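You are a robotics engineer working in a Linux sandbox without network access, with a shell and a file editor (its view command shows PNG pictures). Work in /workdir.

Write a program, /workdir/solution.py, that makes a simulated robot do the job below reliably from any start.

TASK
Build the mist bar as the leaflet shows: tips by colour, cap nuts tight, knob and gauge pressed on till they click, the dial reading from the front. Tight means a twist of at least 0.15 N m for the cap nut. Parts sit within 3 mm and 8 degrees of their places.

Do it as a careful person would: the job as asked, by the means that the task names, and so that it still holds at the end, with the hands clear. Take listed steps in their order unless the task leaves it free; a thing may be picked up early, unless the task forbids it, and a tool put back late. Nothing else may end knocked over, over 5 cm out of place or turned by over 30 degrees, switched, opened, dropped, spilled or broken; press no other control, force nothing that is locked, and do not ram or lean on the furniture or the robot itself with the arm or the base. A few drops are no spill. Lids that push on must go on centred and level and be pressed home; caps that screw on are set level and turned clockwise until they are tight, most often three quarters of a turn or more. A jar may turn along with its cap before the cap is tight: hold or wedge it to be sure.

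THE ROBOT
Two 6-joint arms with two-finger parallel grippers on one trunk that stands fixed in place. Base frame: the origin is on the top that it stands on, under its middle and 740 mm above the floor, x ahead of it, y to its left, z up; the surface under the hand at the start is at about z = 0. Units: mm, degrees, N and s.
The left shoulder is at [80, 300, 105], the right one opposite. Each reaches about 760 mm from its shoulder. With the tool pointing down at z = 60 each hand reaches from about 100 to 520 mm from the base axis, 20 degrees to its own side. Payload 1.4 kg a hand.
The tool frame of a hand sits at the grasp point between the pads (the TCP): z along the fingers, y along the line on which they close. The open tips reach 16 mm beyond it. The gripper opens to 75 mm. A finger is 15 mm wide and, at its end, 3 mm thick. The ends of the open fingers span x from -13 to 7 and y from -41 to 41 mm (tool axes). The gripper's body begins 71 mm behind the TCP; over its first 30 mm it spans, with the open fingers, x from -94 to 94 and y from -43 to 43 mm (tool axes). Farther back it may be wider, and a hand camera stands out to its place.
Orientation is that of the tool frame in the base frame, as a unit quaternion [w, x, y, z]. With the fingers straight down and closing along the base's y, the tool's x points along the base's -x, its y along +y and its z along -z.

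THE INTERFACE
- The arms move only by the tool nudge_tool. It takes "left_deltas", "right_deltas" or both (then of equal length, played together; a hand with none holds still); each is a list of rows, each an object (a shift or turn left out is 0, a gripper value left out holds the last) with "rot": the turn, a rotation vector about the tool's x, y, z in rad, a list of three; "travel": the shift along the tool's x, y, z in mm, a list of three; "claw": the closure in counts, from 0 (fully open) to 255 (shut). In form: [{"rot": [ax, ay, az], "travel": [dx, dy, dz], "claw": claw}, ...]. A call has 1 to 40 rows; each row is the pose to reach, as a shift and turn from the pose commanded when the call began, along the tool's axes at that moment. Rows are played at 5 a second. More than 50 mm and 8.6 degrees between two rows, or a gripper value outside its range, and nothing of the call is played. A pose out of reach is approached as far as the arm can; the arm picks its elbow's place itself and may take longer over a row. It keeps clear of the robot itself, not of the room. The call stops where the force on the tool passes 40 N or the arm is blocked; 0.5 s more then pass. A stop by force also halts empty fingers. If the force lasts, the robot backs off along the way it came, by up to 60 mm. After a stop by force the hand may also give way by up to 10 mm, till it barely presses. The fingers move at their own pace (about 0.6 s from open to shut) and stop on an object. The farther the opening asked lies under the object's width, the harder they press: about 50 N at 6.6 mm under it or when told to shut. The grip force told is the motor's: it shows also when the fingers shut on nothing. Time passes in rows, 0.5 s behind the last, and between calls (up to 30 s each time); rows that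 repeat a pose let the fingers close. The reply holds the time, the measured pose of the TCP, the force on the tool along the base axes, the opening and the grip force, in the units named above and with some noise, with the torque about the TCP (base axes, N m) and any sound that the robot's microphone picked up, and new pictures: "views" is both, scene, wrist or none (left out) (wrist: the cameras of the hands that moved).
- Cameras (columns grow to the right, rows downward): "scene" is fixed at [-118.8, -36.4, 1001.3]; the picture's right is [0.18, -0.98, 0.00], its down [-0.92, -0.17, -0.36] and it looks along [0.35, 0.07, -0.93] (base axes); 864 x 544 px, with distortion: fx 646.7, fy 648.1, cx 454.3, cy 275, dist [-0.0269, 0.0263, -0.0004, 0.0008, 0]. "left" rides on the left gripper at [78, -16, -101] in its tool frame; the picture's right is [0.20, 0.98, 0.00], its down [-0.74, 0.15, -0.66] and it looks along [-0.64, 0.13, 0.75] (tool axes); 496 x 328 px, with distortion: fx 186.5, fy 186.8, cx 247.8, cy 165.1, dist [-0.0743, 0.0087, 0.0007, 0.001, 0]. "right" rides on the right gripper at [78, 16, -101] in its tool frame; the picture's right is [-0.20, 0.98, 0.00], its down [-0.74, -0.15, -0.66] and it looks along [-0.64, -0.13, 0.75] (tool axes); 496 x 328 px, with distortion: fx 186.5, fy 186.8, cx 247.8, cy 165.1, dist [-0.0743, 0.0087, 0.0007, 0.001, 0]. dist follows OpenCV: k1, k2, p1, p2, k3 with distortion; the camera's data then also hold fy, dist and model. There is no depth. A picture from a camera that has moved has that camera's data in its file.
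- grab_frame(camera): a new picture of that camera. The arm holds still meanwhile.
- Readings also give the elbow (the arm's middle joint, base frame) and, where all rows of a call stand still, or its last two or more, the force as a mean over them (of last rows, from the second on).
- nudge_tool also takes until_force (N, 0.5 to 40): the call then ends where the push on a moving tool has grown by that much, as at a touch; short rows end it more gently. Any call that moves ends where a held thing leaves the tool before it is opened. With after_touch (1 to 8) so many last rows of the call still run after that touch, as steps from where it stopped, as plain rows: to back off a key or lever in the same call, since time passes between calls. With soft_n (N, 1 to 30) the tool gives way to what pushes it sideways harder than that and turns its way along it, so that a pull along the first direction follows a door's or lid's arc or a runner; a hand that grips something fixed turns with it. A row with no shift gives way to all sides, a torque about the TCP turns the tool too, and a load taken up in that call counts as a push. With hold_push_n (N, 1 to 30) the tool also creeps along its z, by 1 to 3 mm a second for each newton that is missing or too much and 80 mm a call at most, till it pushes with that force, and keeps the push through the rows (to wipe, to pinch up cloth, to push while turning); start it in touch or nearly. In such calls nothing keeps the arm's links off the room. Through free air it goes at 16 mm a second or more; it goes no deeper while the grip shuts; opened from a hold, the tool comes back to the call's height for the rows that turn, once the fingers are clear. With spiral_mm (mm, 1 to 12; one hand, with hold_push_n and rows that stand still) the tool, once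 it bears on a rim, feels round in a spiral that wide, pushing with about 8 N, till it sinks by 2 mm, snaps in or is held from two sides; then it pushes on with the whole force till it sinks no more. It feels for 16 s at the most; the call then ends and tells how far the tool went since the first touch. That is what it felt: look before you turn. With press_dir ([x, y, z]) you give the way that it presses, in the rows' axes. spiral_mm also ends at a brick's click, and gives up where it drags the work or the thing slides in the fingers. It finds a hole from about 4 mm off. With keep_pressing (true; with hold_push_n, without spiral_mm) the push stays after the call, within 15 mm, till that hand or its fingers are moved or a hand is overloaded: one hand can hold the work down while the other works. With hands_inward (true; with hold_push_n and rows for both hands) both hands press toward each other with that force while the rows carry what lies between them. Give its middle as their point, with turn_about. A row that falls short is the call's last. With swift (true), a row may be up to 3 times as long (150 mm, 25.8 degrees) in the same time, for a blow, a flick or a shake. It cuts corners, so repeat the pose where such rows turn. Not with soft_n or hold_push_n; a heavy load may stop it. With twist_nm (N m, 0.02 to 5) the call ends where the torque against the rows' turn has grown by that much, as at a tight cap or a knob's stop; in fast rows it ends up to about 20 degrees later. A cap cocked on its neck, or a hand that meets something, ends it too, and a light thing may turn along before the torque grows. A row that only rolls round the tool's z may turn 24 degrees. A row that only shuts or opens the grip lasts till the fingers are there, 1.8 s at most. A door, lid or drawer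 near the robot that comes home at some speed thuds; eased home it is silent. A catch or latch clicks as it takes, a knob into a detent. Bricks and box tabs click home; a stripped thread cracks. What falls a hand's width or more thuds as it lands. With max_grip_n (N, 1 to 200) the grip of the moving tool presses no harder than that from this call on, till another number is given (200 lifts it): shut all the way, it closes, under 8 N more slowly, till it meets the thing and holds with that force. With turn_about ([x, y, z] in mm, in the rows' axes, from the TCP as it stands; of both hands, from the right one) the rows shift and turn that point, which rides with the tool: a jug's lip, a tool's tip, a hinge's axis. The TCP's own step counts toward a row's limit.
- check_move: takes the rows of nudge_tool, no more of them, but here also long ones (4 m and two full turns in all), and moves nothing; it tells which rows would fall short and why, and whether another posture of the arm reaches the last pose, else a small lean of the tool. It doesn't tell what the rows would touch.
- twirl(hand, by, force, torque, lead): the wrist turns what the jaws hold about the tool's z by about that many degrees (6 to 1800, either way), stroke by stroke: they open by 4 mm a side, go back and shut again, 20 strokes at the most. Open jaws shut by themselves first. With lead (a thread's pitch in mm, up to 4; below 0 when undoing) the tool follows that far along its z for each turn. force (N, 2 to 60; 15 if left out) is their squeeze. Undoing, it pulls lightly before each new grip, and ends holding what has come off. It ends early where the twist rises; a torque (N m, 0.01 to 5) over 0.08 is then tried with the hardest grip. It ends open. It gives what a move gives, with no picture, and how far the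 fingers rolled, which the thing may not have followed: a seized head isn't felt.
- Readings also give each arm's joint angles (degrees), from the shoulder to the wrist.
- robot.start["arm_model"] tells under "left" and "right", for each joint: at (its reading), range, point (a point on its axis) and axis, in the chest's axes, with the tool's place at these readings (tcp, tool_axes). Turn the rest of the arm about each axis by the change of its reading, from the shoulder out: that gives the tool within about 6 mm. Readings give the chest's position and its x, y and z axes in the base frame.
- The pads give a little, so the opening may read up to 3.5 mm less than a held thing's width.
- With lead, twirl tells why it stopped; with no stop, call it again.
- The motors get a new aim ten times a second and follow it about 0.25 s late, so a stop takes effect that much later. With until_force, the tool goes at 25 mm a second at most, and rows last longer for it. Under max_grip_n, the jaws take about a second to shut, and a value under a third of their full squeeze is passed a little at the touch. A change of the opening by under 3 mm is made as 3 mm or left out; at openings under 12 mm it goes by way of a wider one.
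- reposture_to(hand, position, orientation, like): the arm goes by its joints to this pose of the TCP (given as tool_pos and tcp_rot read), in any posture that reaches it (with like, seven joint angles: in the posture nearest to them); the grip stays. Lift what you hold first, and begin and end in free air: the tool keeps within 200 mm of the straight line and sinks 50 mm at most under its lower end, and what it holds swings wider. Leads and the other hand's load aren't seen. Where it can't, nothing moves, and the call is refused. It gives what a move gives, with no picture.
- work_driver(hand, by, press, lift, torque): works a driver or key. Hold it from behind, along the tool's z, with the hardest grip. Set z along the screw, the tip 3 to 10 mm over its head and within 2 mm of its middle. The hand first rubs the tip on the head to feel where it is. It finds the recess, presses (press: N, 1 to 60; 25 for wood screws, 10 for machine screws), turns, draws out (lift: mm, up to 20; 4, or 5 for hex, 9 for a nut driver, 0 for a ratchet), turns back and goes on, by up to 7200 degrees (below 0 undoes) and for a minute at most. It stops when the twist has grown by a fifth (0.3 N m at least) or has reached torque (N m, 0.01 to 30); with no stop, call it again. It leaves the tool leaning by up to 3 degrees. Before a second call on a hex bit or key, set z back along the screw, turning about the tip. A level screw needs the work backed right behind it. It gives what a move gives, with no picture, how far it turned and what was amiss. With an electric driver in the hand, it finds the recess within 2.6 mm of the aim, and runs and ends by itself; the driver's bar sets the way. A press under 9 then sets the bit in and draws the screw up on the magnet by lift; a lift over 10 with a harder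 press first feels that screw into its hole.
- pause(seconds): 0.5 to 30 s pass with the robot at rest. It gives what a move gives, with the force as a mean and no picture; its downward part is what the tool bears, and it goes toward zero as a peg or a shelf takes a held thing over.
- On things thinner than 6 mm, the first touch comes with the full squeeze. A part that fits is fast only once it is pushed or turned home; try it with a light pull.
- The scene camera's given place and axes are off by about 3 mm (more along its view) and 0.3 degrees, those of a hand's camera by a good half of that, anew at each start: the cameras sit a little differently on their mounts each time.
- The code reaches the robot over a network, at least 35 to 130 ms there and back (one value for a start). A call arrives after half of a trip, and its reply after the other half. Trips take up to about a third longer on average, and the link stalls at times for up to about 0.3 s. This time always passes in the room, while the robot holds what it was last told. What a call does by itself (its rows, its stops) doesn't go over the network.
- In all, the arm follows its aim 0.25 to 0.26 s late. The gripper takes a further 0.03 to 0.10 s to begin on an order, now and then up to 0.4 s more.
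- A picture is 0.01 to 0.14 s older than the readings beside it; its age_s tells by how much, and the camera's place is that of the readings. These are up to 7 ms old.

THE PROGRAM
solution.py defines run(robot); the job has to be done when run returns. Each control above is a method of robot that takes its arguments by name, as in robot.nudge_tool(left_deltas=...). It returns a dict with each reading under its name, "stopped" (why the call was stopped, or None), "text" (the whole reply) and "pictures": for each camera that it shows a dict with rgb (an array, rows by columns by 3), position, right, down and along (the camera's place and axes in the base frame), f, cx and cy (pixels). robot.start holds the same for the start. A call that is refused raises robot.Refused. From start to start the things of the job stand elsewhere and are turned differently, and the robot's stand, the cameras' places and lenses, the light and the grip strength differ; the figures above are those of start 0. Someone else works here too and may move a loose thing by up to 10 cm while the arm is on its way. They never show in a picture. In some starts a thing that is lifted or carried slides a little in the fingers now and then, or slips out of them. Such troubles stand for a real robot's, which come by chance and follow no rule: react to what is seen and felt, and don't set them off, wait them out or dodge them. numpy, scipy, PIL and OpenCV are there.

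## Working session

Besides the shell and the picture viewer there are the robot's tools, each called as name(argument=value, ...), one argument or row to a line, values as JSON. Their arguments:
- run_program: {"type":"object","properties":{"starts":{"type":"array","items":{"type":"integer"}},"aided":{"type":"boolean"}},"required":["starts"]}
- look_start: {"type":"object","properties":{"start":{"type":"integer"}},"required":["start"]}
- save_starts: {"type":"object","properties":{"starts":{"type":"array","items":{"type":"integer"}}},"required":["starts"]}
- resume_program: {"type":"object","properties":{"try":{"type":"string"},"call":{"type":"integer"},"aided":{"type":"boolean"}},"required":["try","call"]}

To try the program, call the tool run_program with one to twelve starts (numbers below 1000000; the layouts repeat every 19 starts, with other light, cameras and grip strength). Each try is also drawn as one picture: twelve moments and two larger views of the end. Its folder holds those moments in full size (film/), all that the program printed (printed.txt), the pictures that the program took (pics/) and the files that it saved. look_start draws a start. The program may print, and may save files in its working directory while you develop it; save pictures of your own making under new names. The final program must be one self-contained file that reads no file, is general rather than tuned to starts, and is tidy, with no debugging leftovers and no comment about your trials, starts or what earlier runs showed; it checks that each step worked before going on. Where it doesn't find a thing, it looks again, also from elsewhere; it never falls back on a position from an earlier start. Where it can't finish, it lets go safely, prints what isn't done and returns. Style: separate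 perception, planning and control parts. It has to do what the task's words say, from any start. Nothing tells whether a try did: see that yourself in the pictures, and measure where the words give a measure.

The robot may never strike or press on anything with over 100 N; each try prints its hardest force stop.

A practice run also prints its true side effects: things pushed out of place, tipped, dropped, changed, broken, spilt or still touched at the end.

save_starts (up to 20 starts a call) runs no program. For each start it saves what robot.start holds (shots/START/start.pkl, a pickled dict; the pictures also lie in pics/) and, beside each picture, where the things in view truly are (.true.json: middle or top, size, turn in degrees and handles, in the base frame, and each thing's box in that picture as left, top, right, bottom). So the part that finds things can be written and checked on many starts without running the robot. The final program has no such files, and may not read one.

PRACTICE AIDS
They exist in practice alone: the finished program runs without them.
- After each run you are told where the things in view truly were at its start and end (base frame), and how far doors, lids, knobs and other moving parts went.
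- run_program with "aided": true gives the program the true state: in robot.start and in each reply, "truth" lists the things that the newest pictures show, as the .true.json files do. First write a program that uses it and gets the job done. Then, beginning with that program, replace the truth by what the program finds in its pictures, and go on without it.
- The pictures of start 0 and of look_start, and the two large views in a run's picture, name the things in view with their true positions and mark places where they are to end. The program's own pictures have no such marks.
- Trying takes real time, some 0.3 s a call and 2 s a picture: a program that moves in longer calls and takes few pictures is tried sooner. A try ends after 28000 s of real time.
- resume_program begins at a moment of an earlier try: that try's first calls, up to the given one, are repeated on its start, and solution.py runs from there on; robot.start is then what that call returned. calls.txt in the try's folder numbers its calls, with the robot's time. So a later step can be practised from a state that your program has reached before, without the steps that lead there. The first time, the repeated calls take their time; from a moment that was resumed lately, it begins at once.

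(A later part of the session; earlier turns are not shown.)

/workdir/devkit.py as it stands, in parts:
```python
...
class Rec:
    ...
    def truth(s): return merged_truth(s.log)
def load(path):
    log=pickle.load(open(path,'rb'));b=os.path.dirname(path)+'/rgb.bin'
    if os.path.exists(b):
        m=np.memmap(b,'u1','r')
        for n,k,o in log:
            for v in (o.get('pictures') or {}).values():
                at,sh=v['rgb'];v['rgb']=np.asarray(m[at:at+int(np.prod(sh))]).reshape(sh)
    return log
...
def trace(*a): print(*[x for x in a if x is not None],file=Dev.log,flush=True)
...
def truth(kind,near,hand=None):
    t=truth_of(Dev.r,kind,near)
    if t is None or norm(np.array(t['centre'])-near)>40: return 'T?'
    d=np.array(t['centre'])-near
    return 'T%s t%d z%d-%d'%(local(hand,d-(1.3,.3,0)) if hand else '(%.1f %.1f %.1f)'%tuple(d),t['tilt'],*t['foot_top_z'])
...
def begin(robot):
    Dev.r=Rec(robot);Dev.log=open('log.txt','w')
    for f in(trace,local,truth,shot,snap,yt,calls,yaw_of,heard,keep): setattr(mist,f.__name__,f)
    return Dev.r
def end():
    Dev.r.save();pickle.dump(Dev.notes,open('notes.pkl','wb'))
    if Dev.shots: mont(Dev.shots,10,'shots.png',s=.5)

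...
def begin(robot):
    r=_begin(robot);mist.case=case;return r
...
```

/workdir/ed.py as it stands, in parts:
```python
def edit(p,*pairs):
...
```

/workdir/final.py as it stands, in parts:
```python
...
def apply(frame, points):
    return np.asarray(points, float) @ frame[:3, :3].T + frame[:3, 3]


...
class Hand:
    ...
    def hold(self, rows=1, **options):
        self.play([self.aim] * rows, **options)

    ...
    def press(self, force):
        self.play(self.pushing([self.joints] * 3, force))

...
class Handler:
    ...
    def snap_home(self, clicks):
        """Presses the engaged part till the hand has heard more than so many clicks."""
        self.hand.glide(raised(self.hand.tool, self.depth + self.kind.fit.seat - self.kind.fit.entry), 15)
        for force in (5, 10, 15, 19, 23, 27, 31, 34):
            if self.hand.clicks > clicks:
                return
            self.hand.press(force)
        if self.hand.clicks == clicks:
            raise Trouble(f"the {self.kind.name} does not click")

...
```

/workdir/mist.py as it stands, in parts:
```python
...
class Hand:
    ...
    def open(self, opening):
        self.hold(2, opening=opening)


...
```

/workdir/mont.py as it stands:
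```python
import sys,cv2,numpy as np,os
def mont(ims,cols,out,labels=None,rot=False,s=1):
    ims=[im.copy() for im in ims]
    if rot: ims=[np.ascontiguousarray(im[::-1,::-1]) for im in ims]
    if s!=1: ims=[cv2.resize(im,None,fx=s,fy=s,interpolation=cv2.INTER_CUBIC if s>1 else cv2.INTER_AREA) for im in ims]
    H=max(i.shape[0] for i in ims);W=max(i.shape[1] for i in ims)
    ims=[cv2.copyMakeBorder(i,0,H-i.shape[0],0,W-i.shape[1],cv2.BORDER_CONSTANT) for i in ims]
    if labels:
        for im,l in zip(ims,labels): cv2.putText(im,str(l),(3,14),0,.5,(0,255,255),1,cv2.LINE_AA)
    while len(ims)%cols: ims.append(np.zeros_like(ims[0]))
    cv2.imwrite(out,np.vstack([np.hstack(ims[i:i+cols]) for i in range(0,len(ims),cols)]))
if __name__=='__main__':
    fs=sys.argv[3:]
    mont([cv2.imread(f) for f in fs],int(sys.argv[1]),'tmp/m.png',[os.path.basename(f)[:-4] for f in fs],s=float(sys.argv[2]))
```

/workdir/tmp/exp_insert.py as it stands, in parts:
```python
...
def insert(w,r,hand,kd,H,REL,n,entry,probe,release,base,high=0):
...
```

View /workdir/tmp/m.png

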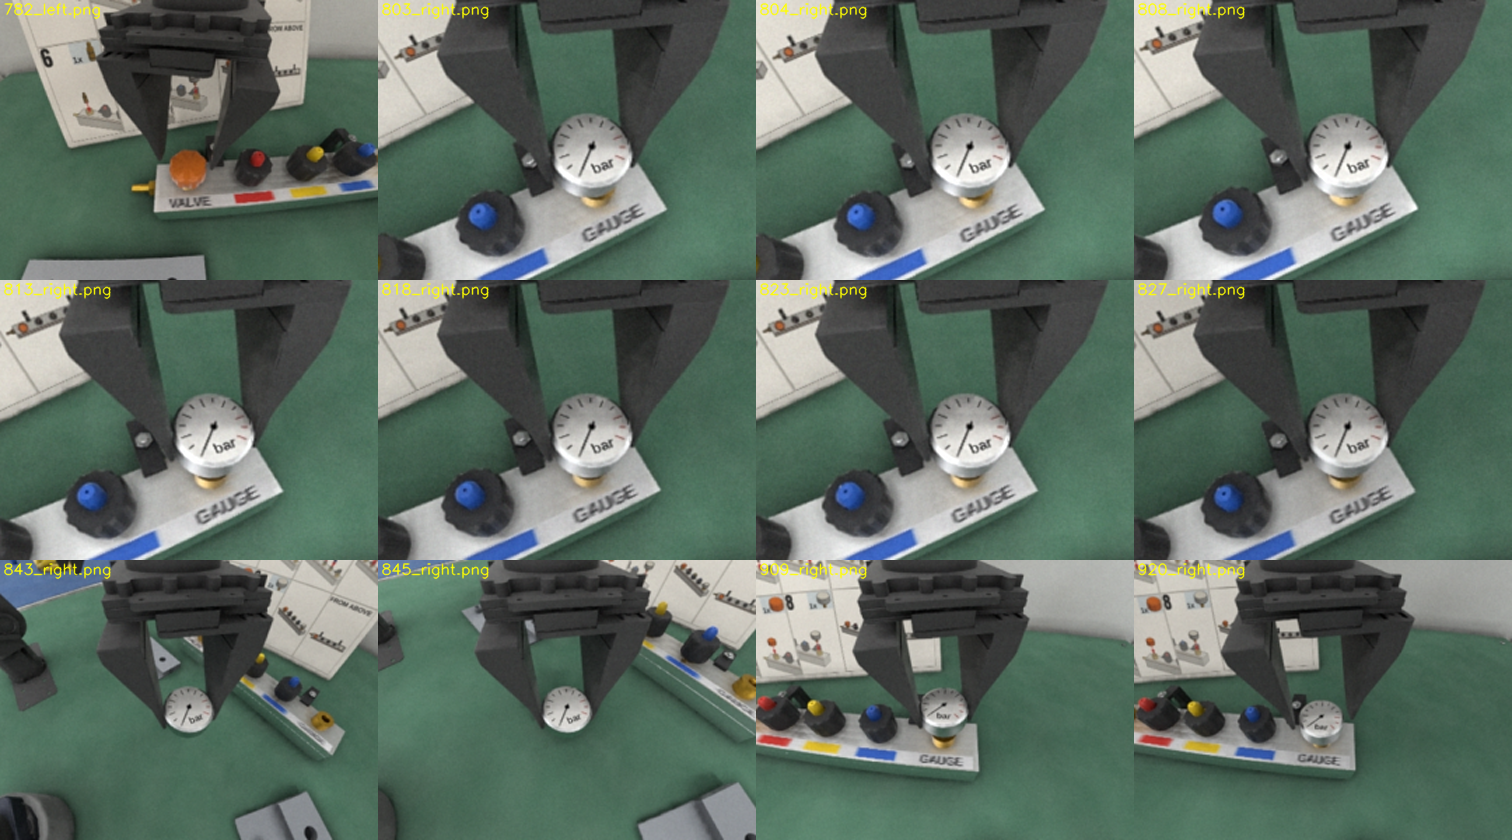

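View /workdir/tmp/m2.png

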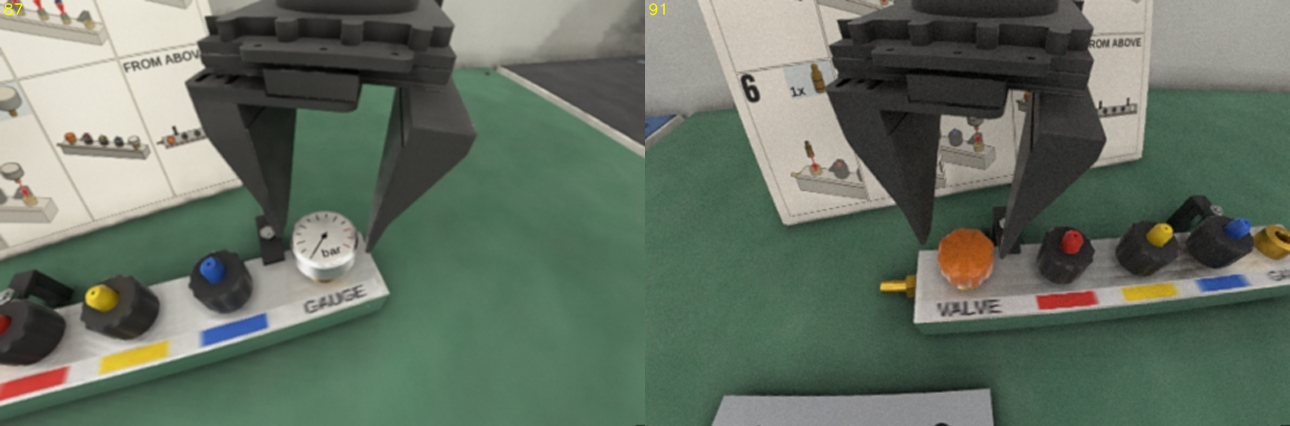

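```bash
cd /workdir; ls runs/047_start87/pics | grep png | tail -32 | tr '\n' ' '; echo; for d in runs/*_start15 runs/*_start34 runs/*_start53; do [ -f $d/log.txt ] && { echo == $d; grep -a -A22 "^gauge" $d/log.txt | grep -a -v "track\|take tries" | cut -c1-150 | tail -16; }; done; grep -n "Fit(\|class Fit" -A0 solution.py | cut -c1-200; grep -n "^GAUGE\|^KNOB" -A6 solution.py | cut -c1-170
```

```text
674_left.png 678_left.png 679_left.png 682_left.png 683_left.png 685_left.png 686_left.png 690_left.png 691_left.png 692_left.png 693_left.png 695_left.png 696_left.png 697_left.png 709_left.png 713_left.png 714_left.png 715_left.png 716_left.png 717_left.png 719_left.png 720_left.png 724_left.png 725_left.png 726_left.png 727_left.png 728_left.png 730_left.png 731_left.png 732_left.png 733_left.png 743_left.png 
== runs/034_start34
   slip? 1.41/1.41 [-0.1   0.03  0.13] -0 T(0.1 0.5 0.9) t12 z29-75
   slip? 1.32/1.32 [-0.07  0.1   0.15] -0 T(-0.2 -0.9 2.1) t5 z86-129
  carry -13/-8 712
   slip? 1.31/1.31 [-0.01  0.01 -0.01] -0 T(0.4 -1.2 2.2) t4 z55-97
   slip? 1.28/1.28 [-0.03  0.02  0.01] -0 T(0.7 -1.6 2.5) t4 z53-95
   slip? 1.28/1.31 [ 0.66 -1.36  1.3 ] -0 T(0.7 0.3 4.3) t4 z50-93
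   hover 3 (-0.2 -4.4 -2.1) lean 1 T(-0.5 0.9 3.1) t5 z51-94
   rim z 4.0 then (0.1 -4.9 0.1) T(0.0 0.2 0.3) t4 z46-88
   hover 3 (-0.4 -0.3 -2.5) lean 2 T(1.0 -0.5 0.8) t4 z49-90
  peck 0.4 [4.1, 1.6, 3.0]
   slip? 1.31/1.37 [-1.9  -0.07  0.64] -5 T(0.9 0.3 1.2) t3 z47-87
   rim z 0.6 then (-2.0 0.2 1.0) T(-0.2 -0.1 1.3) t3 z47-87
   hover 3 (-0.9 -4.4 -2.1) lean 3 T(-0.1 -0.4 0.2) t4 z48-90
   rim z 0.8 then (-0.4 -4.3 0.3) T(0.1 -0.4 0.5) t4 z46-88
   hover 3 (0.5 0.1 -1.7) lean 3 T(0.2 -0.7 -0.4) t3 z48-89
  peck 5.2 [-1.9, -1.5, -1.4]
== runs/041_start53
   slip? 1.52/1.52 [ 1.27 -0.03 -1.1 ] 0 T(0.1 -0.2 1.3) t4 z87-129
  carry 45/-45 1253
  put down 1.9 [0. 0. 1.] T(3.2 0.3 0.2) t0 z0-38
gauge 4 right 118/0 -60/0 cost 2.2 [190.79  14.66  18.75] -> [ 376.81 -135.05   34.  ] call 1261
  closed 39.3 mid [-0.54 -0.14 18.63] T(0.1 0.1 0.2) t0 z0-38
   slip? 0.99/0.99 [0.36 0.12 0.  ] -0 T(-0.3 0.2 0.3) t1 z27-65
   slip? 1.29/1.29 [ 0.05 -0.14 -0.35] -0 T(-0.9 -0.5 1.8) t1 z87-125
  carry -62/0 1276
  dial -0.2 yaw -91
   hover 2 (0.6 -4.2 -1.9) lean 1 T(-0.6 -1.1 1.4) t1 z50-89
   rim z 2.4 then (2.1 -3.5 0.5) T(1.4 -1.3 0.8) t0 z48-86
   hover 2 (-0.3 -0.4 -2.7) lean 1 T(0.9 -1.5 -0.4) t1 z49-88
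  peck 6.9 [-1.0, -0.5, -1.1]
  snapped before 23 yaw -90
  home? T(-0.3 -1.1 0.2) t0 z34-72 yaw -90
   seen_on 1.50 0.84 -1.2
285:class Fit:
--
306:TIPS = {colour: Kind(colour + " tip", 1, (colour,), Grip(11.5, 4.5, 11.5, 25), Fit(62, 57, 57), Turned(
--
309:STRAINER = Kind("strainer", 3, ("green",), Grip(24.5, 6, 17, 25), Fit(48, 33, 26), Turned(
--
312:SEAL = Kind("seal", 3, ("black",), Grip(2, 2.4, 17, 14), Fit(62, 54, 53), Turned(
--
315:NUT = Kind("cap nut", 3, ("black",), Grip(18, 6, 32, 30, 2), Fit(48, 41, 37.5), Turned(
--
318:SPOOL = Kind("spool", 1, ("brass",), Grip(21, 5.5, 14, 30), Fit(48, 35, 22), Turned(
--
321:KNOB = Kind("knob", 1, ("orange",), Grip(11, 6, 34, 45), Fit(60, 48, 48), Turned(
--
323:GAUGE = Kind("gauge", 1, ("white", "brass"), Grip(30, 9, 40, 45), Fit(48, 34, 34), Turned(
321:KNOB = Kind("knob", 1, ("orange",), Grip(11, 6, 34, 45), Fit(60, 48, 48), Turned(
322-    (0, 0), (16.5, 0, "orange"), (16.5, 15.5, "orange"), (15, 18, "orange"), (0, 18, "orange")), socket=4)
323:GAUGE = Kind("gauge", 1, ("white", "brass"), Grip(30, 9, 40, 45), Fit(48, 34, 34), Turned(
324-    (0, 0), (3.7, 0, "brass"), (4.8, 2, "brass"), (4.8, 14, "brass"), (8.5, 14, "brass"), (8.5, 21, "brass"),
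325-    (20, 22, "steel"), (19.8, 37.5, "steel"), (0, 37.5, "white")))
326-# Points on the dial's needle and on the word under it. The top of the dial is at the gauge's x.
327-DIAL_MARKS = np.vstack([np.linspace((1, 0), (-8.7, 10.1), 15), np.linspace((-10.5, -4), (-10.5, 4), 5)])
328-KINDS = (GAUGE, KNOB, NUT, STRAINER, *TIPS.values(), SPOOL, SEAL)
329-FASTENED = NUT, KNOB, GAUGE  # the others drop into place
```

```bash
cd /workdir; cat build.sh; cat dev_solution.py | head -120; sed -n 1,100p src/j_job.py | grep -n "DEV" | cut -c1-260; python mont.py 1 1.3 runs/047_start87/pics/709_left.png
```

```text
#!/bin/bash
cd /workdir && cat src/[a-z]_*.py > mist.py && grep -v '#DEV' mist.py > final.py
import sys
sys.path.insert(0,'/workdir')
import devkit,mist
def run(robot):
    r=devkit.begin(robot)
    try: mist.run(r)
    finally: devkit.end()
24:    trace(move.part.kind.name, port, handler.hand.side, yt(move.grasp), yt(move.release), 'cost %.1f' % move.cost, move.part.middle, '->', move.goal[:3, 3], 'call', calls())  #DEV
37:        trace('TROUBLE', trouble, calls())  #DEV
48:        if not move: trace('NO MOVE', kind.name, [(p.middle, p.axis) for p in scene.loose if p.kind is kind])  #DEV
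52:        if done: snap(worker.busy, [(kind.shape, scene.seat_of(kind, port))], scene.port(port)[:3, 3] + (0, 0, 10), 'home'); trace('  home?', truth(kind, apply(scene.seat_of(kind, port), kind.shape.middle), worker.busy), yaw_of(kind, scene.port(port)[:3, 3]
57:        trace('LOOK AGAIN', calls())  #DEV
```

View /workdir/tmp/m.png

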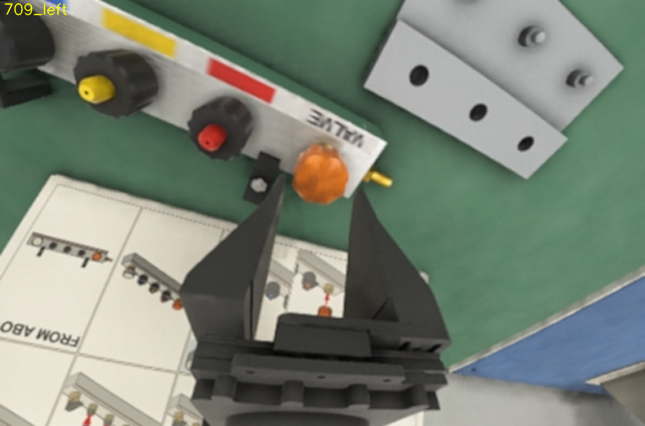

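```bash
cd /workdir; cat devkit.py | head -110; cat ed.py; python - <<'E'
import pickle,glob,numpy as np
for d in sorted(glob.glob('runs/044_*')):
    L=pickle.load(open(d+'/log.pkl','rb'))
    out=[]
    for i,(n,a,r) in enumerate(L):
        t=r.get('text','')
        if 'heard:' in t and any(s in t.partition('heard:')[2] for s in ('snap','click')):
            side='left' if 'left_deltas' in a and a['left_deltas'] else 'right'
            side=[s for s in ('left','right') if r[s+'_grip_force']>20][0]
            out.append([round(L[j][2][side+'_tool_pos'][2]-r[side+'_tool_pos'][2],1) for j in range(i-7,i+1)])
    print(d[5:],out)
E
```

```text
"""development only: recording wrapper, replay helpers, drawing"""
import pickle,os,time,glob
import numpy as np,cv2
import mist
from mist import *
from mont import mont
np.set_printoptions(precision=2,suppress=True,linewidth=190)
class Rec:
    def __init__(s,robot): s.r=robot;s.start=robot.start;s.log=[];s.Refused=robot.Refused;s.f=open('rgb.bin','wb');s.note('start',{},robot.start)
    def note(s,name,k,o):
        o=dict(o)
        if o.get('pictures'):
            o['pictures']={c:dict(v) for c,v in o['pictures'].items()}
            for v in o['pictures'].values():
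                a=np.ascontiguousarray(v['rgb']);v['rgb']=(s.f.tell(),a.shape);s.f.write(a.tobytes())
        s.log.append((name,k,o))
    def __getattr__(s,name):
        def f(**k):
            if len(s.log)>Dev.cap: raise SystemError('too many calls')
            o=getattr(s.r,name)(**k);s.note(name,{a:b for a,b in k.items() if 'deltas' not in a}|{'hand':k.get('hand') or ('left' if 'left_deltas' in k else 'right')},o);return o
        return f
    def save(s,name='log.pkl'): s.f.close();pickle.dump(s.log,open(name,'wb'))
    def truth(s): return merged_truth(s.log)
def load(path):
    log=pickle.load(open(path,'rb'));b=os.path.dirname(path)+'/rgb.bin'
    if os.path.exists(b):
        m=np.memmap(b,'u1','r')
        for n,k,o in log:
            for v in (o.get('pictures') or {}).values():
                at,sh=v['rgb'];v['rgb']=np.asarray(m[at:at+int(np.prod(sh))]).reshape(sh)
    return log
NAME={'green strainer':STRAINER,'black seal':SEAL,'cap nut':NUT,'brass valve spool':SPOOL,'orange valve knob':KNOB,'pressure gauge':GAUGE,**{c+' spray tip':TIPS[c] for c in TIPS}}
def merged_truth(log):
    T=[]
    for n,k,o in log:
        for t in o.get('truth') or []:
            T=[u for u in T if not(u['name']==t['name'] and (norm(np.array(u['centre'])-t['centre'])<8 or t['name'] not in('green strainer','black seal','cap nut')))]+[t]
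    return T
class Fake:
    def __init__(s,start): s.start=start
def replay(path):
    log=load(path);hands={h:Hand(Fake(log[0][2]),h) for h in('left','right')};pics=[]
    for h in hands.values(): h.picture.side=h.side;h.picture.call=0;pics.append(h.picture)
    for i,(n,k,o) in enumerate(log[1:],1):
        if 'left_tool_pos' in o:
            h=hands[k['hand']];h.take_in(o)
            if h.picture: h.picture.side=h.side;h.picture.call=i;pics.append(h.picture)
    return log,hands,pics
def draw(p,items,s=3,around=None,size=40,flip=True):
    im=cv2.resize(np.clip(p.rgb[...,::-1]*(125/p.table_colour[1]),0,255).astype('u1'),None,fx=s,fy=s,interpolation=cv2.INTER_CUBIC)
    for solid,T in items:
        if not p.lens.shows(p.pixels(apply(T,solid.middle)),-30): continue
        for u in outline_of(p,solid,T,[]).pixels: cv2.circle(im,tuple(int(v) for v in np.round(((u+.5)*s-.5)*8)),4,(255,0,255),-1,cv2.LINE_AA,3)
    if around is not None:
        c=p.pixels(around).round().astype(int).clip(size,[495-size,327-size]);im=im[(c[1]-size)*s:(c[1]+size)*s,(c[0]-size)*s:(c[0]+size)*s]
    return im[::-1,::-1] if flip else im
def rim_fit(items):
    """items: (picture, shape, frame, others); prints dr,dz per rim"""
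    from collections import defaultdict
    A=defaultdict(list)
    for p,sh,F,oth in items:
        o=outline_of(p,sh,F,oth)
        if len(o.pixels)<8: continue
        off,w=edge_offsets(p,o.pixels,o.normals,2.0)
        rr=norm(o.points[:,:2],axis=1);rad_=np.c_[unit(o.points[:,:2]),0*rr]
        jr=((p.pixels(apply(F,o.points+.01*rad_))-o.pixels)*o.normals).sum(1)/.01
        jz=((p.pixels(apply(F,o.points+.01*Z_AXIS))-o.pixels)*o.normals).sum(1)/.01
        for i in range(len(rr)):
            m=np.flatnonzero((abs(sh.profile[:,0]-rr[i])<1e-3)&(abs(sh.profile[:,1]-o.points[i,2])<1e-3))
            if len(m): A['rim',*map(float,sh.profile[m[0]])].append((jr[i],jz[i],off[i],w[i]))
            else: A['side',float(round(rr[i])),0].append((jr[i],0,off[i],w[i]))
    for k,a in sorted(A.items()):
        a=np.array(a);x=np.zeros(2)
        for _ in range(10):
            w=a[:,3]/(1+((a[:,2]-a[:,:2]@x)/.5)**2);N=a[:,:2].T@(w[:,None]*a[:,:2])+.01*np.eye(2);x=np.linalg.solve(N,a[:,:2].T@(w*a[:,2]))
        if len(a)>20: print('   ',k,'n',len(a),'w%.2f'%a[:,3].mean(),'dr,dz',x)
def cached_scene(k):
    d=pickle.load(open(f'/workdir/tmp/scene{k}.pkl','rb'));hands={h:Hand(Fake(d['start']),h) for h in('left','right')}
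    for s,h in hands.items(): h.arm.errors=d['errors'][s];h.arm.side=s
    sc=Scene([h.arm for h in hands.values()])
    sc.bar=Fixture([(b,pose()) for b in BAR_BLOCKS]+list(zip(PORT_SHAPES,map(pose,PORT_PLACES))),d['bar']);sc.leaflet=Fixture([(LEAFLET_BLOCK,pose())],d['leaf'])
    sc.boards=[Fixture(BOARD_BLOCKS+BOARD_LAYOUTS[i].pegs,p,BOARD_LAYOUTS[i]) for p,i in d['boards']];sc.loose=[Part(KINDS[i],p,1.5) for i,p in d['parts']];sc.bare_table=d['bare'];sc.patch_colours=TIP_COLOURS
    return hands,sc
def yt(T):
    yaw=heading_of(np.cross(T[:3,1],Z_AXIS));z=T[:3,2]
    return '%d/%d'%(round(deg(yaw)),round(deg(np.arctan2(z[:2]@(np.cos(yaw),np.sin(yaw)),-z[2]))))
def truth_of(r,kind,near):
    T=[t for t in (r.log[-1][2].get('truth') or []) if NAME.get(t['name']) is kind]
    if not T: return None
    t=min(T,key=lambda t:norm(np.array(t['centre'])-near));return t
def tstr(r,kind,near):
    t=truth_of(r,kind,near)
    return 'T?' if t is None or norm(np.array(t['centre'])-near)>40 else 'T%s t%d z%s'%(np.round(np.array(t['centre'])-near,1).tolist(),t['tilt'],t['foot_top_z'])

AIMS=[]
def log_aims():
    old=Hand.play
    def play(s,path,*a,**k):
        before=s.joints.copy();ok=old(s,path,*a,**k);r=s.reply
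        AIMS.append(dict(side=s.side,before=before,aim=np.array(path[-1]),q=s.joints.copy(),F=r[s.side+'_force'],M=r.get(s.side+'_mean force'),T=r[s.side+'_ft_torque'],ok=ok,k=list(k),t=r['time_s'],n=len(path)))
        return ok
    Hand.play=play

class Replay:
    Refused=RuntimeError
    def __init__(s,path): s.log=load(path);s.start=s.log[0][2];s.i=0
    def __getattr__(s,name):
        def f(**k):
            s.i+=1;assert s.log[s.i][0]==name,(s.i,name,s.log[s.i][0]);return s.log[s.i][2]
        return f
def edit(p,*pairs):
    p=p if '/' in p or p.endswith('.py') else __import__('glob').glob(f'/workdir/src/{p}_*.py')[0]
    s=open(p).read()
    for a,b in pairs:
        if isinstance(a,tuple):
            assert s.count(a[0])==1,(p,a[0],s.count(a[0]))
            i=s.index(a[0]);j=s.index(a[1],i) if a[1] else len(s);s=s[:i]+b+s[j:]
        else:
            assert s.count(a)==1,(p,a,s.count(a))
            s=s.replace(a,b)
    open(p,'w').write(s)
044_start61 [[19.2, 17.5, 9.9, 4.4, 3.8, 2.9, 2.0, 0.0], [17.7, 13.1, 9.8, 3.9, 2.9, 2.1, 1.1, 0.0]]
044_start62 [[17.2, 16.7, 9.6, 4.6, 3.8, 2.5, 1.5, 0.0], [13.4, 7.5, 2.9, 2.6, 1.9, 1.4, 0.8, 0.0]]
044_start63 [[18.8, 18.1, 10.0, 4.2, 3.4, 2.7, 1.8, 0.0], [18.3, 18.6, 11.4, 3.7, 2.9, 2.0, 1.3, 0.0]]
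044_start64 [[10.6, 7.8, 3.1, 2.6, 2.3, 1.5, 1.1, 0.0], [18.3, 13.2, 7.4, 3.1, 2.6, 1.7, 1.3, 0.0]]
044_start65 [[16.0, 8.5, 4.6, 3.9, 3.0, 2.0, 1.3, 0.0], [16.3, 17.7, 11.0, 3.0, 2.8, 1.7, 1.1, 0.0]]
044_start66 [[18.5, 11.7, 5.6, 5.0, 3.6, 2.1, 1.2, 0.0], [17.1, 16.9, 10.1, 2.6, 2.2, 1.4, 1.0, 0.0]]
044_start67 [[16.5, 8.3, 4.4, 3.8, 2.6, 1.7, 1.0, 0.0], [15.5, 18.3, 10.9, 2.5, 2.3, 1.7, 1.2, 0.0]]
044_start68 [[16.5, 8.5, 3.7, 3.2, 2.7, 1.7, 1.0, 0.0], [19.2, 18.5, 10.4, 3.3, 2.9, 2.3, 1.7, 0.0]]
044_start69 [[18.2, 9.1, 4.1, 3.7, 2.9, 1.9, 1.3, 0.0], [15.2, 16.3, 10.1, 1.6, 1.6, 1.2, 0.9, 0.0]]
044_start70 [[18.3, 11.1, 5.0, 4.4, 3.3, 2.4, 1.5, 0.0], [16.7, 19.0, 12.4, 3.0, 2.6, 2.1, 1.4, 0.0]]
```

```bash
cd /workdir; cp -r src bak/src_1600; python - <<'E'
from ed import edit
edit('i',("""            self.hand.press(force)
        if self.hand.clicks""","""            self.hand.press(force)
            if force < 12: self.hand.hold(look=True); trace('  press', force, 'depth %.1f' % self.depth, self.hand.reply[self.hand.side + '_force'], truth(self.kind, apply(self.move.goal, self.kind.shape.middle)))  #DEV
        if self.hand.clicks"""))
E
./build.sh; cmp final.py bak/final_044.py && echo final unchanged
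cat > dev_gauge.py <<'E'
import sys
sys.path.insert(0,'/workdir')
import devkit,mist
mist.leaflet_steps=lambda c:[(mist.GAUGE,mist.GAUGE_PORT)]
def run(robot):
    r=devkit.begin(robot)
    try: mist.run(r)
    finally: devkit.end()
E
cp dev_gauge.py solution.py
```

```text
final unchanged
```

run_program(
  starts=[72,91,110,129,148,167],
  aided=true,
)

```text
start 72: the program ran to its end; ended at 166 s after 68 calls; force stops 0; side effects: none; picture: runs/048_start72/film.png
truly, at the start (base frame, mm): green strainer middle [155.0, 194.0, 18.0], turned -177.0 degrees; black seal middle [232.0, 245.0, 14.0], turned -90.0 degrees; red spray tip middle [155.0, -241.0, 13.0], turned -152.0 degrees; green strainer middle [195.0, 9.0, 18.0], turned 89.0 degrees; black seal middle [232.0, 190.0, 14.0], turned -90.0 degrees; yellow spray tip middle [176.0, -65.0, 9.0], turned -82.0 degrees; green strainer middle [375.0, 212.0, 18.0], turned -165.0 degrees; black seal middle [232.0, 135.0, 14.0], turned -90.0 degrees; blue spray tip middle [179.0, -216.0, 13.0], turned -115.0 degrees; brass valve spool middle [160.0, 131.0, 19.0], turned -12.0 degrees; cap nut middle [291.0, 54.0, 13.0], turned -100.0 degrees; cap nut middle [283.0, 1.0, 13.0], turned -76.0 degrees; cap nut middle [288.0, -67.0, 13.0], turned -75.0 degrees; orange valve knob middle [392.0, 276.0, 9.0], turned -105.0 degrees; pressure gauge middle [216.0, -278.0, 23.0], turned -115.0 degrees; strainer board middle [258.0, 190.0, 9.0], turned -90.0 degrees
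truly, at the end (base frame, mm): green strainer middle [155.0, 194.0, 18.0], turned -177.0 degrees; red spray tip middle [155.0, -241.0, 13.0], turned -152.0 degrees; green strainer middle [195.0, 9.0, 18.0], turned 89.0 degrees; yellow spray tip middle [176.0, -65.0, 9.0], turned -82.0 degrees; green strainer middle [375.0, 212.0, 18.0], turned -165.0 degrees; blue spray tip middle [179.0, -216.0, 13.0], turned -115.0 degrees; brass valve spool middle [160.0, 131.0, 19.0], turned -12.0 degrees; cap nut middle [291.0, 54.0, 13.0], turned -100.0 degrees; cap nut middle [283.0, 1.0, 13.0], turned -76.0 degrees; cap nut middle [288.0, -67.0, 13.0], turned -75.0 degrees; orange valve knob middle [392.0, 276.0, 9.0], turned -105.0 degrees; pressure gauge middle [377.0, -135.0, 53.0], turned -89.0 degrees; tip board middle [208.0, -230.0, 7.0], turned -115.0 degrees; strainer board middle [258.0, 190.0, 9.0], turned -90.0 degrees; leaflet middle [586.0, 108.0, 133.0], turned -80.0 degrees

start 91: the program ran to its end; ended at 168 s after 73 calls; force stops 0; side effects: none; picture: runs/048_start91/film.png
truly, at the start (base frame, mm): red spray tip middle [155.0, -241.0, 13.0], turned -152.0 degrees; green strainer middle [195.0, 9.0, 18.0], turned 89.0 degrees; yellow spray tip middle [176.0, -65.0, 9.0], turned -82.0 degrees; green strainer middle [375.0, 212.0, 18.0], turned -165.0 degrees; black seal middle [232.0, 135.0, 14.0], turned -90.0 degrees; blue spray tip middle [179.0, -216.0, 13.0], turned -115.0 degrees; brass valve spool middle [160.0, 131.0, 19.0], turned -12.0 degrees; cap nut middle [291.0, 54.0, 13.0], turned -100.0 degrees; cap nut middle [283.0, 1.0, 13.0], turned -76.0 degrees; cap nut middle [288.0, -67.0, 13.0], turned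 -75.0 degrees; orange valve knob middle [392.0, 276.0, 9.0], turned -105.0 degrees; pressure gauge middle [216.0, -278.0, 23.0], turned -115.0 degrees; strainer board middle [258.0, 190.0, 9.0], turned -90.0 degrees; tip board middle [208.0, -230.0, 7.0], turned -115.0 degrees; leaflet middle [586.0, 108.0, 133.0], turned -80.0 degrees
truly, at the end (base frame, mm): red spray tip middle [155.0, -241.0, 13.0], turned -152.0 degrees; green strainer middle [195.0, 9.0, 18.0], turned 89.0 degrees; yellow spray tip middle [176.0, -65.0, 9.0], turned -82.0 degrees; green strainer middle [375.0, 212.0, 18.0], turned -165.0 degrees; blue spray tip middle [179.0, -216.0, 13.0], turned -115.0 degrees; brass valve spool middle [160.0, 131.0, 19.0], turned -12.0 degrees; cap nut middle [291.0, 54.0, 13.0], turned -100.0 degrees; cap nut middle [283.0, 1.0, 13.0], turned -76.0 degrees; cap nut middle [288.0, -67.0, 13.0], turned -75.0 degrees; orange valve knob middle [392.0, 276.0, 9.0], turned -105.0 degrees; pressure gauge middle [377.0, -135.0, 53.0], turned -90.0 degrees; tip board middle [208.0, -230.0, 7.0], turned -115.0 degrees; strainer board middle [258.0, 190.0, 9.0], turned -90.0 degrees; leaflet middle [586.0, 108.0, 133.0], turned -80.0 degrees

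start 110: the program ran to its end; ended at 147 s after 62 calls; force stops 0; side effects: none; picture: runs/048_start110/film.png
truly, at the start (base frame, mm): red spray tip middle [155.0, -241.0, 13.0], turned -152.0 degrees; green strainer middle [195.0, 9.0, 18.0], turned 89.0 degrees; yellow spray tip middle [176.0, -65.0, 9.0], turned -82.0 degrees; green strainer middle [375.0, 212.0, 18.0], turned -165.0 degrees; black seal middle [232.0, 135.0, 14.0], turned -90.0 degrees; blue spray tip middle [179.0, -216.0, 13.0], turned -115.0 degrees; brass valve spool middle [160.0, 131.0, 19.0], turned -12.0 degrees; cap nut middle [291.0, 54.0, 13.0], turned -100.0 degrees; cap nut middle [283.0, 1.0, 13.0], turned -76.0 degrees; cap nut middle [288.0, -67.0, 13.0], turned -75.0 degrees; orange valve knob middle [392.0, 276.0, 9.0], turned -105.0 degrees; pressure gauge middle [216.0, -278.0, 23.0], turned -115.0 degrees; strainer board middle [258.0, 190.0, 9.0], turned -90.0 degrees; tip board middle [208.0, -230.0, 7.0], turned -115.0 degrees; leaflet middle [586.0, 108.0, 133.0], turned -80.0 degrees
truly, at the end (base frame, mm): red spray tip middle [155.0, -241.0, 13.0], turned -152.0 degrees; green strainer middle [195.0, 9.0, 18.0], turned 89.0 degrees; yellow spray tip middle [176.0, -65.0, 9.0], turned -82.0 degrees; green strainer middle [375.0, 212.0, 18.0], turned -165.0 degrees; blue spray tip middle [179.0, -216.0, 13.0], turned -115.0 degrees; brass valve spool middle [160.0, 131.0, 19.0], turned -12.0 degrees; cap nut middle [291.0, 54.0, 13.0], turned -100.0 degrees; cap nut middle [283.0, 1.0, 13.0], turned -76.0 degrees; cap nut middle [288.0, -67.0, 13.0], turned -75.0 degrees; orange valve knob middle [392.0, 276.0, 9.0], turned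 -105.0 degrees; pressure gauge middle [377.0, -135.0, 53.0], turned -90.0 degrees; tip board middle [208.0, -230.0, 7.0], turned -115.0 degrees; strainer board middle [258.0, 190.0, 9.0], turned -90.0 degrees; leaflet middle [586.0, 108.0, 133.0], turned -80.0 degrees

start 129: the program ran to its end; ended at 152 s after 61 calls; force stops 0; side effects: none; picture: runs/048_start129/film.png
truly, at the start (base frame, mm): green strainer middle [155.0, 194.0, 18.0], turned -177.0 degrees; green strainer middle [195.0, 9.0, 18.0], turned 89.0 degrees; yellow spray tip middle [176.0, -65.0, 9.0], turned -82.0 degrees; green strainer middle [375.0, 212.0, 18.0], turned -165.0 degrees; black seal middle [232.0, 135.0, 14.0], turned -90.0 degrees; blue spray tip middle [179.0, -216.0, 13.0], turned -115.0 degrees; brass valve spool middle [160.0, 131.0, 19.0], turned -12.0 degrees; cap nut middle [291.0, 54.0, 13.0], turned -100.0 degrees; cap nut middle [283.0, 1.0, 13.0], turned -76.0 degrees; cap nut middle [288.0, -67.0, 13.0], turned -75.0 degrees; orange valve knob middle [392.0, 276.0, 9.0], turned -105.0 degrees; pressure gauge middle [216.0, -278.0, 23.0], turned -115.0 degrees; strainer board middle [258.0, 190.0, 9.0], turned -90.0 degrees; tip board middle [208.0, -230.0, 7.0], turned -115.0 degrees; leaflet middle [586.0, 108.0, 133.0], turned -80.0 degrees
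truly, at the end (base frame, mm): green strainer middle [155.0, 194.0, 18.0], turned -177.0 degrees; green strainer middle [195.0, 9.0, 18.0], turned 89.0 degrees; yellow spray tip middle [176.0, -65.0, 9.0], turned -82.0 degrees; green strainer middle [375.0, 212.0, 18.0], turned -165.0 degrees; black seal middle [232.0, 135.0, 14.0], turned -90.0 degrees; blue spray tip middle [179.0, -216.0, 13.0], turned -115.0 degrees; brass valve spool middle [160.0, 131.0, 19.0], turned -12.0 degrees; cap nut middle [291.0, 54.0, 13.0], turned -100.0 degrees; cap nut middle [283.0, 1.0, 13.0], turned -76.0 degrees; cap nut middle [288.0, -67.0, 13.0], turned -75.0 degrees; orange valve knob middle [392.0, 276.0, 9.0], turned -105.0 degrees; pressure gauge middle [377.0, -135.0, 53.0], turned -89.0 degrees; tip board middle [208.0, -230.0, 7.0], turned -115.0 degrees; strainer board middle [258.0, 190.0, 9.0], turned -90.0 degrees; leaflet middle [586.0, 108.0, 133.0], turned -80.0 degrees

start 148: the program ran to its end; ended at 158 s after 63 calls; force stops 0; side effects: none; picture: runs/048_start148/film.png
truly, at the start (base frame, mm): green strainer middle [155.0, 194.0, 18.0], turned -177.0 degrees; red spray tip middle [155.0, -241.0, 13.0], turned -152.0 degrees; green strainer middle [195.0, 9.0, 18.0], turned 89.0 degrees; black seal middle [232.0, 190.0, 14.0], turned -90.0 degrees; yellow spray tip middle [176.0, -65.0, 9.0], turned -82.0 degrees; green strainer middle [375.0, 212.0, 18.0], turned -165.0 degrees; black seal middle [232.0, 135.0, 14.0], turned -90.0 degrees; blue spray tip middle [179.0, -216.0, 13.0], turned -115.0 degrees; brass valve spool middle [160.0, 131.0, 19.0], turned -12.0 degrees; cap nut middle [291.0, 54.0, 13.0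], turned -100.0 degrees; cap nut middle [283.0, 1.0, 13.0], turned -76.0 degrees; cap nut middle [288.0, -67.0, 13.0], turned -75.0 degrees; orange valve knob middle [392.0, 276.0, 9.0], turned -105.0 degrees; pressure gauge middle [216.0, -278.0, 23.0], turned -115.0 degrees; strainer board middle [258.0, 190.0, 9.0], turned -90.0 degrees; tip board middle [208.0, -230.0, 7.0], turned -115.0 degrees
truly, at the end (base frame, mm): green strainer middle [155.0, 194.0, 18.0], turned -177.0 degrees; red spray tip middle [155.0, -241.0, 13.0], turned -152.0 degrees; green strainer middle [195.0, 9.0, 18.0], turned 89.0 degrees; yellow spray tip middle [176.0, -65.0, 9.0], turned -82.0 degrees; green strainer middle [375.0, 212.0, 18.0], turned -165.0 degrees; black seal middle [232.0, 135.0, 14.0], turned -90.0 degrees; blue spray tip middle [179.0, -216.0, 13.0], turned -115.0 degrees; brass valve spool middle [160.0, 131.0, 19.0], turned -12.0 degrees; cap nut middle [291.0, 54.0, 13.0], turned -100.0 degrees; cap nut middle [283.0, 1.0, 13.0], turned -76.0 degrees; cap nut middle [288.0, -67.0, 13.0], turned -75.0 degrees; orange valve knob middle [392.0, 276.0, 9.0], turned -105.0 degrees; pressure gauge middle [377.0, -135.0, 53.0], turned -90.0 degrees; tip board middle [208.0, -230.0, 7.0], turned -115.0 degrees; strainer board middle [258.0, 190.0, 9.0], turned -90.0 degrees; leaflet middle [586.0, 108.0, 133.0], turned -80.0 degrees

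start 167: the program ran to its end; ended at 155 s after 65 calls; force stops 0; side effects: none; picture: runs/048_start167/film.png
truly, at the start (base frame, mm): green strainer middle [155.0, 194.0, 18.0], turned -177.0 degrees; green strainer middle [195.0, 9.0, 18.0], turned 89.0 degrees; yellow spray tip middle [176.0, -65.0, 9.0], turned -82.0 degrees; green strainer middle [375.0, 212.0, 18.0], turned -165.0 degrees; black seal middle [232.0, 135.0, 14.0], turned -90.0 degrees; blue spray tip middle [179.0, -216.0, 13.0], turned -115.0 degrees; brass valve spool middle [160.0, 131.0, 19.0], turned -12.0 degrees; cap nut middle [291.0, 54.0, 13.0], turned -100.0 degrees; cap nut middle [283.0, 1.0, 13.0], turned -76.0 degrees; cap nut middle [288.0, -67.0, 13.0], turned -75.0 degrees; orange valve knob middle [392.0, 276.0, 9.0], turned -105.0 degrees; pressure gauge middle [216.0, -278.0, 23.0], turned -115.0 degrees; strainer board middle [258.0, 190.0, 9.0], turned -90.0 degrees; tip board middle [208.0, -230.0, 7.0], turned -115.0 degrees; leaflet middle [586.0, 108.0, 133.0], turned -80.0 degrees
truly, at the end (base frame, mm): green strainer middle [155.0, 194.0, 18.0], turned -177.0 degrees; green strainer middle [195.0, 9.0, 18.0], turned 89.0 degrees; yellow spray tip middle [176.0, -65.0, 9.0], turned -82.0 degrees; green strainer middle [375.0, 212.0, 18.0], turned -165.0 degrees; black seal middle [232.0, 135.0, 14.0], turned -90.0 degrees; blue spray tip middle [179.0, -216.0, 13.0], turned -115.0 degrees; brass valve spool middle [160.0, 131.0, 19.0], turned -12.0 degrees; cap nut middle [291.0, 54.0, 13.0], turned -100.0 degrees; cap nut middle [283.0, 1.0, 13.0], turned -76.0 degrees; cap nut middle [288.0, -67.0, 13.0], turned -75.0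 degrees; orange valve knob middle [392.0, 276.0, 9.0], turned -105.0 degrees; pressure gauge middle [377.0, -135.0, 53.0], turned -89.0 degrees; tip board middle [208.0, -230.0, 7.0], turned -115.0 degrees; strainer board middle [258.0, 190.0, 9.0], turned -90.0 degrees; leaflet middle [586.0, 108.0, 133.0], turned -80.0 degrees
```

```bash
cd /workdir; cp bak/final_044.py solution.py; for d in runs/048_*; do echo == $d; grep -a -A60 "^gauge" $d/log.txt | grep -a -v "track\|take tries\|seen_on" | cut -c1-130 | head -34; done
```

```text
== runs/048_start110
gauge 4 right -25/0 0/0 cost 0.1 [ 216.19 -278.82   22.75] -> [ 376.91 -135.1    34.  ] call 27
  closed 39.0 mid [-0.12 -0.23 17.8 ] T(-0.4 -0.2 0.3) t1 z4-42
   slip? 1.41/1.41 [-0.05  0.06  0.19] -0 T(-0.2 0.3 0.3) t1 z34-72
   slip? 1.30/1.30 [ 0.27  0.09 -0.73] -0 T(-0.4 -1.2 0.9) t0 z88-127
  carry 0/0 40
  dial -0.1 yaw -90
   hover 3 (0.6 -4.7 -1.7) lean 1 T(-1.6 -0.5 1.5) t2 z50-90
   rim z 0.9 then (1.0 -4.2 0.3) T(-1.5 -0.1 0.5) t2 z47-87
   hover 1 (0.2 -0.3 -1.3) lean 0 T(-1.1 -0.6 -0.1) t1 z49-88
  peck 5.0 [3.6, 2.2, 0.4]
  press 5 depth 14.0 [1.8, 1.4, 6.2] T(0.1 0.1 1.2) t2 z35-74
  press 10 depth 15.2 [-1.6, -0.9, 7.8] T(0.1 0.1 1.2) t2 z35-74
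  snapped before 23 yaw -90
  home? T(-1.2 -0.2 0.2) t0 z34-72 yaw -90
== runs/048_start129
gauge 4 right -38/0 -15/0 cost 0.3 [ 216.08 -278.79   22.75] -> [ 376.8  -135.03   34.  ] call 27
  closed 39.5 mid [-1.73 -0.05 17.81] T(0.7 -0.3 0.2) t1 z4-42
   slip? 1.32/1.32 [ 0.29  0.08 -0.25] -0 T(0.5 0.0 -0.2) t0 z33-71
   slip? 1.18/1.18 [ 0.29  0.06 -0.62] -0 T(0.3 -1.1 1.4) t0 z89-128
  carry -12/0 40
  dial -1.1 yaw -89
   hover 1 (-1.3 -4.3 -3.0) lean 1 T(-1.8 -1.3 1.3) t1 z52-90
   rim z 0.6 then (-0.4 -4.1 0.2) T(-1.2 -1.3 0.5) t1 z48-87
   hover 2 (-0.6 0.1 -1.4) lean 0 T(-1.4 -1.4 -0.1) t1 z49-88
  peck 5.4 [-3.7, -1.7, -1.3]
  press 5 depth 13.9 [-0.5, -0.6, 4.3] T(0.2 0.0 2.2) t2 z35-74
  press 10 depth 15.1 [-0.1, -0.2, 8.7] T(0.2 0.0 1.2) t2 z34-74
  snapped before 23 yaw -89
  home? T(-1.0 -0.5 0.2) t0 z34-72 yaw -89
== runs/048_start148
gauge 4 right -23/0 0/0 cost 0.2 [ 215.99 -279.04   22.75] -> [ 376.87 -135.22   34.  ] call 27
  closed 39.2 mid [ 0.08 -0.09 18.19] T(0.5 0.0 0.2) t0 z4-42
   slip? 1.13/1.13 [ 0.31  0.1  -0.13] -0 T(1.2 -0.4 -0.0) t0 z33-71
   slip? 1.07/1.07 [ 0.2   0.14 -0.23] -0 T(0.2 -0.3 2.0) t0 z87-126
  carry 2/0 40
  dial 0.9 yaw -90
   hover 3 (-0.6 -4.4 -1.8) lean 1 T(-1.5 -0.0 1.5) t1 z50-90
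   rim z 1.1 then (-0.5 -4.6 0.1) T(-1.6 -0.3 0.4) t2 z47-87
   hover 2 (-0.3 -0.4 -2.7) lean 0 T(-1.4 -0.5 -0.5) t1 z50-89
  peck 5.1 [-6.2, -3.6, -2.2]
  press 5 depth 13.4 [-0.5, -0.2, 3.7] T(0.1 0.2 2.2) t2 z35-75
  press 10 depth 14.9 [2.0, 0.6, 10.6] T(0.1 0.2 1.2) t2 z34-74
  snapped before 23 yaw -90
  home? T(-1.2 -0.0 0.2) t0 z34-72 yaw -90
== runs/048_start167
gauge 4 right -26/0 0/0 cost 0.1 [ 216.03 -279.02   22.75] -> [ 376.84 -135.33   34.  ] call 27
  closed 39.1 mid [-0.86 -0.19 17.83] T(-0.2 0.2 0.2) t0 z4-42
   slip? 1.30/1.30 [ 0.17  0.07 -0.08] -0 T(0.6 0.1 0.2) t0 z33-71
   slip? 1.17/1.17 [ 0.57  0.07 -0.9 ] -0 T(1.0 -1.6 1.0) t0 z88-126
  carry 0/0 40
  dial -0.0 yaw -89
   hover 2 (-0.1 -4.3 -2.2) lean 1 T(-1.1 0.2 0.1) t1 z50-89
   rim z -0.0 then (-0.0 -4.2 0.1) T(-1.3 0.1 0.4) t1 z47-87
   hover 5 (-0.9 -0.2 -2.4) lean 1 T(-1.9 -0.1 0.9) t0 z50-89
  peck 5.7 [-5.5, -3.3, -2.4]
  press 5 depth 14.1 [1.3, 0.4, 6.0] T(0.2 0.3 1.2) t2 z35-74
  press 10 depth 15.1 [0.1, 1.4, 9.5] T(0.2 0.3 1.2) t2 z34-74
  snapped before 23 yaw -89
  home? T(-1.1 0.0 0.2) t0 z34-72 yaw -89
== runs/048_start72
gauge 4 right -37/0 -15/0 cost 0.3 [ 216.08 -279.04   22.75] -> [ 376.95 -135.15   34.  ] call 27
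  closed 39.4 mid [ 0.41 -0.   18.99] T(0.5 0.3 0.2) t0 z4-42
   slip? 1.24/1.24 [ 0.23  0.03 -0.24] -0 T(0.2 -0.4 -0.6) t0 z33-71
   slip? 1.11/1.11 [-0.2  -0.13  0.87] 0 T(0.2 -0.8 2.0) t1 z86-125
  carry -11/0 42
  dial -1.0 yaw -89
   hover 1 (-0.4 -4.2 -1.8) lean 1 T(-2.3 -0.4 2.5) t1 z51-90
   rim z 1.5 then (0.2 -4.4 0.0) T(-1.8 -0.7 0.3) t1 z48-87
   hover 6 (-1.0 0.2 -2.9) lean 1 T(-0.9 -0.2 0.4) t1 z50-89
  peck 7.7 [3.9, 1.7, 0.7]
  press 5 depth 13.8 [-3.2, -0.8, 3.1] T(0.1 0.2 2.2) t2 z35-75
  press 10 depth 14.8 [-2.4, -1.4, 7.3] T(0.1 0.2 1.2) t2 z34-74
  snapped before 23 yaw -89
  home? T(-1.2 -0.4 0.2) t0 z34-72 yaw -89
== runs/048_start91
gauge 4 right -37/0 -15/0 cost 0.3 [ 215.95 -279.01   22.75] -> [ 377.09 -135.21   34.  ] call 27
  closed 39.4 mid [-0.35 -0.12 18.58] T(0.7 -0.1 0.3) t0 z4-42
   slip? 1.33/1.33 [ 0.34  0.16 -0.32] -0 T(0.6 -0.2 -0.4) t0 z32-71
   slip? 1.24/1.24 [ 0.25  0.02 -0.62] -0 T(-0.3 -1.2 0.9) t0 z87-125
  carry -11/0 40
  dial 0.0 yaw -90
   hover 2 (-0.1 -5.4 -1.8) lean 1 T(-1.3 -0.2 1.5) t1 z50-89
   rim z 0.3 then (0.5 -5.1 0.1) T(-1.9 -0.3 0.4) t1 z47-87
   hover 7 (0.8 1.2 -0.9) lean 0 T(-1.2 -0.3 0.4) t0 z49-87
  peck 1.1 [0.3, -0.9, 2.9]
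   hover 2 (-0.8 -0.5 -2.6) lean 1 T(-1.0 -0.6 0.6) t1 z50-89
  peck 5.5 [-2.2, -0.3, -1.6]
  press 5 depth 14.2 [0.1, 0.2, 3.3] T(-0.1 0.2 1.2) t2 z35-74
  press 10 depth 15.4 [2.4, 1.0, 12.0] T(-0.1 0.2 1.2) t1 z35-74
  snapped before 23 yaw -90
  home? T(-1.3 -0.4 0.2) t0 z34-72 yaw -90
```

```bash
cd /workdir; ls runs/048_start91/pics | grep png | tail -28 | tr '\n' ' '; python - <<'E'
import cv2,numpy as np,os
from mont import mont
fs=['runs/047_start91/pics/'+f+'_right.png' for f in ['787','788','792','793','797','800']]+['runs/045_start72/pics/'+f+'_right.png' for f in ['775','776','779','780','784','785']]
import glob
g=sorted(glob.glob('runs/048_start91/pics/*_right.png'))
g=[f for f in g if int(os.path.basename(f)[:3])>27][:8]
fs+=[g[0],g[1],g[-5],g[-4],g[-3],g[-1]]
ims=[cv2.imread(f)[40:230,160:340] for f in fs]
mont(ims,6,'tmp/m.png',[f[5:8]+'/'+f[14:16]+' '+os.path.basename(f)[:3] for f in fs],rot=True,s=1.4)
E
```

```text
036_left.png 037_left.png 043_right.png 044_right.png 045_right.png 048_right.png 049_right.png 054_right.png 055_right.png 056_right.png 058_right.png 059_right.png 061_right.png 062_right.png 063_right.png 064_right.png 065_right.png 067_right.png 068_right.png 069_right.png 070_right.png 074_right.png 075_right.png 076_right.png 077_right.png 082_right.png 084_right.png 091_right.png 
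```

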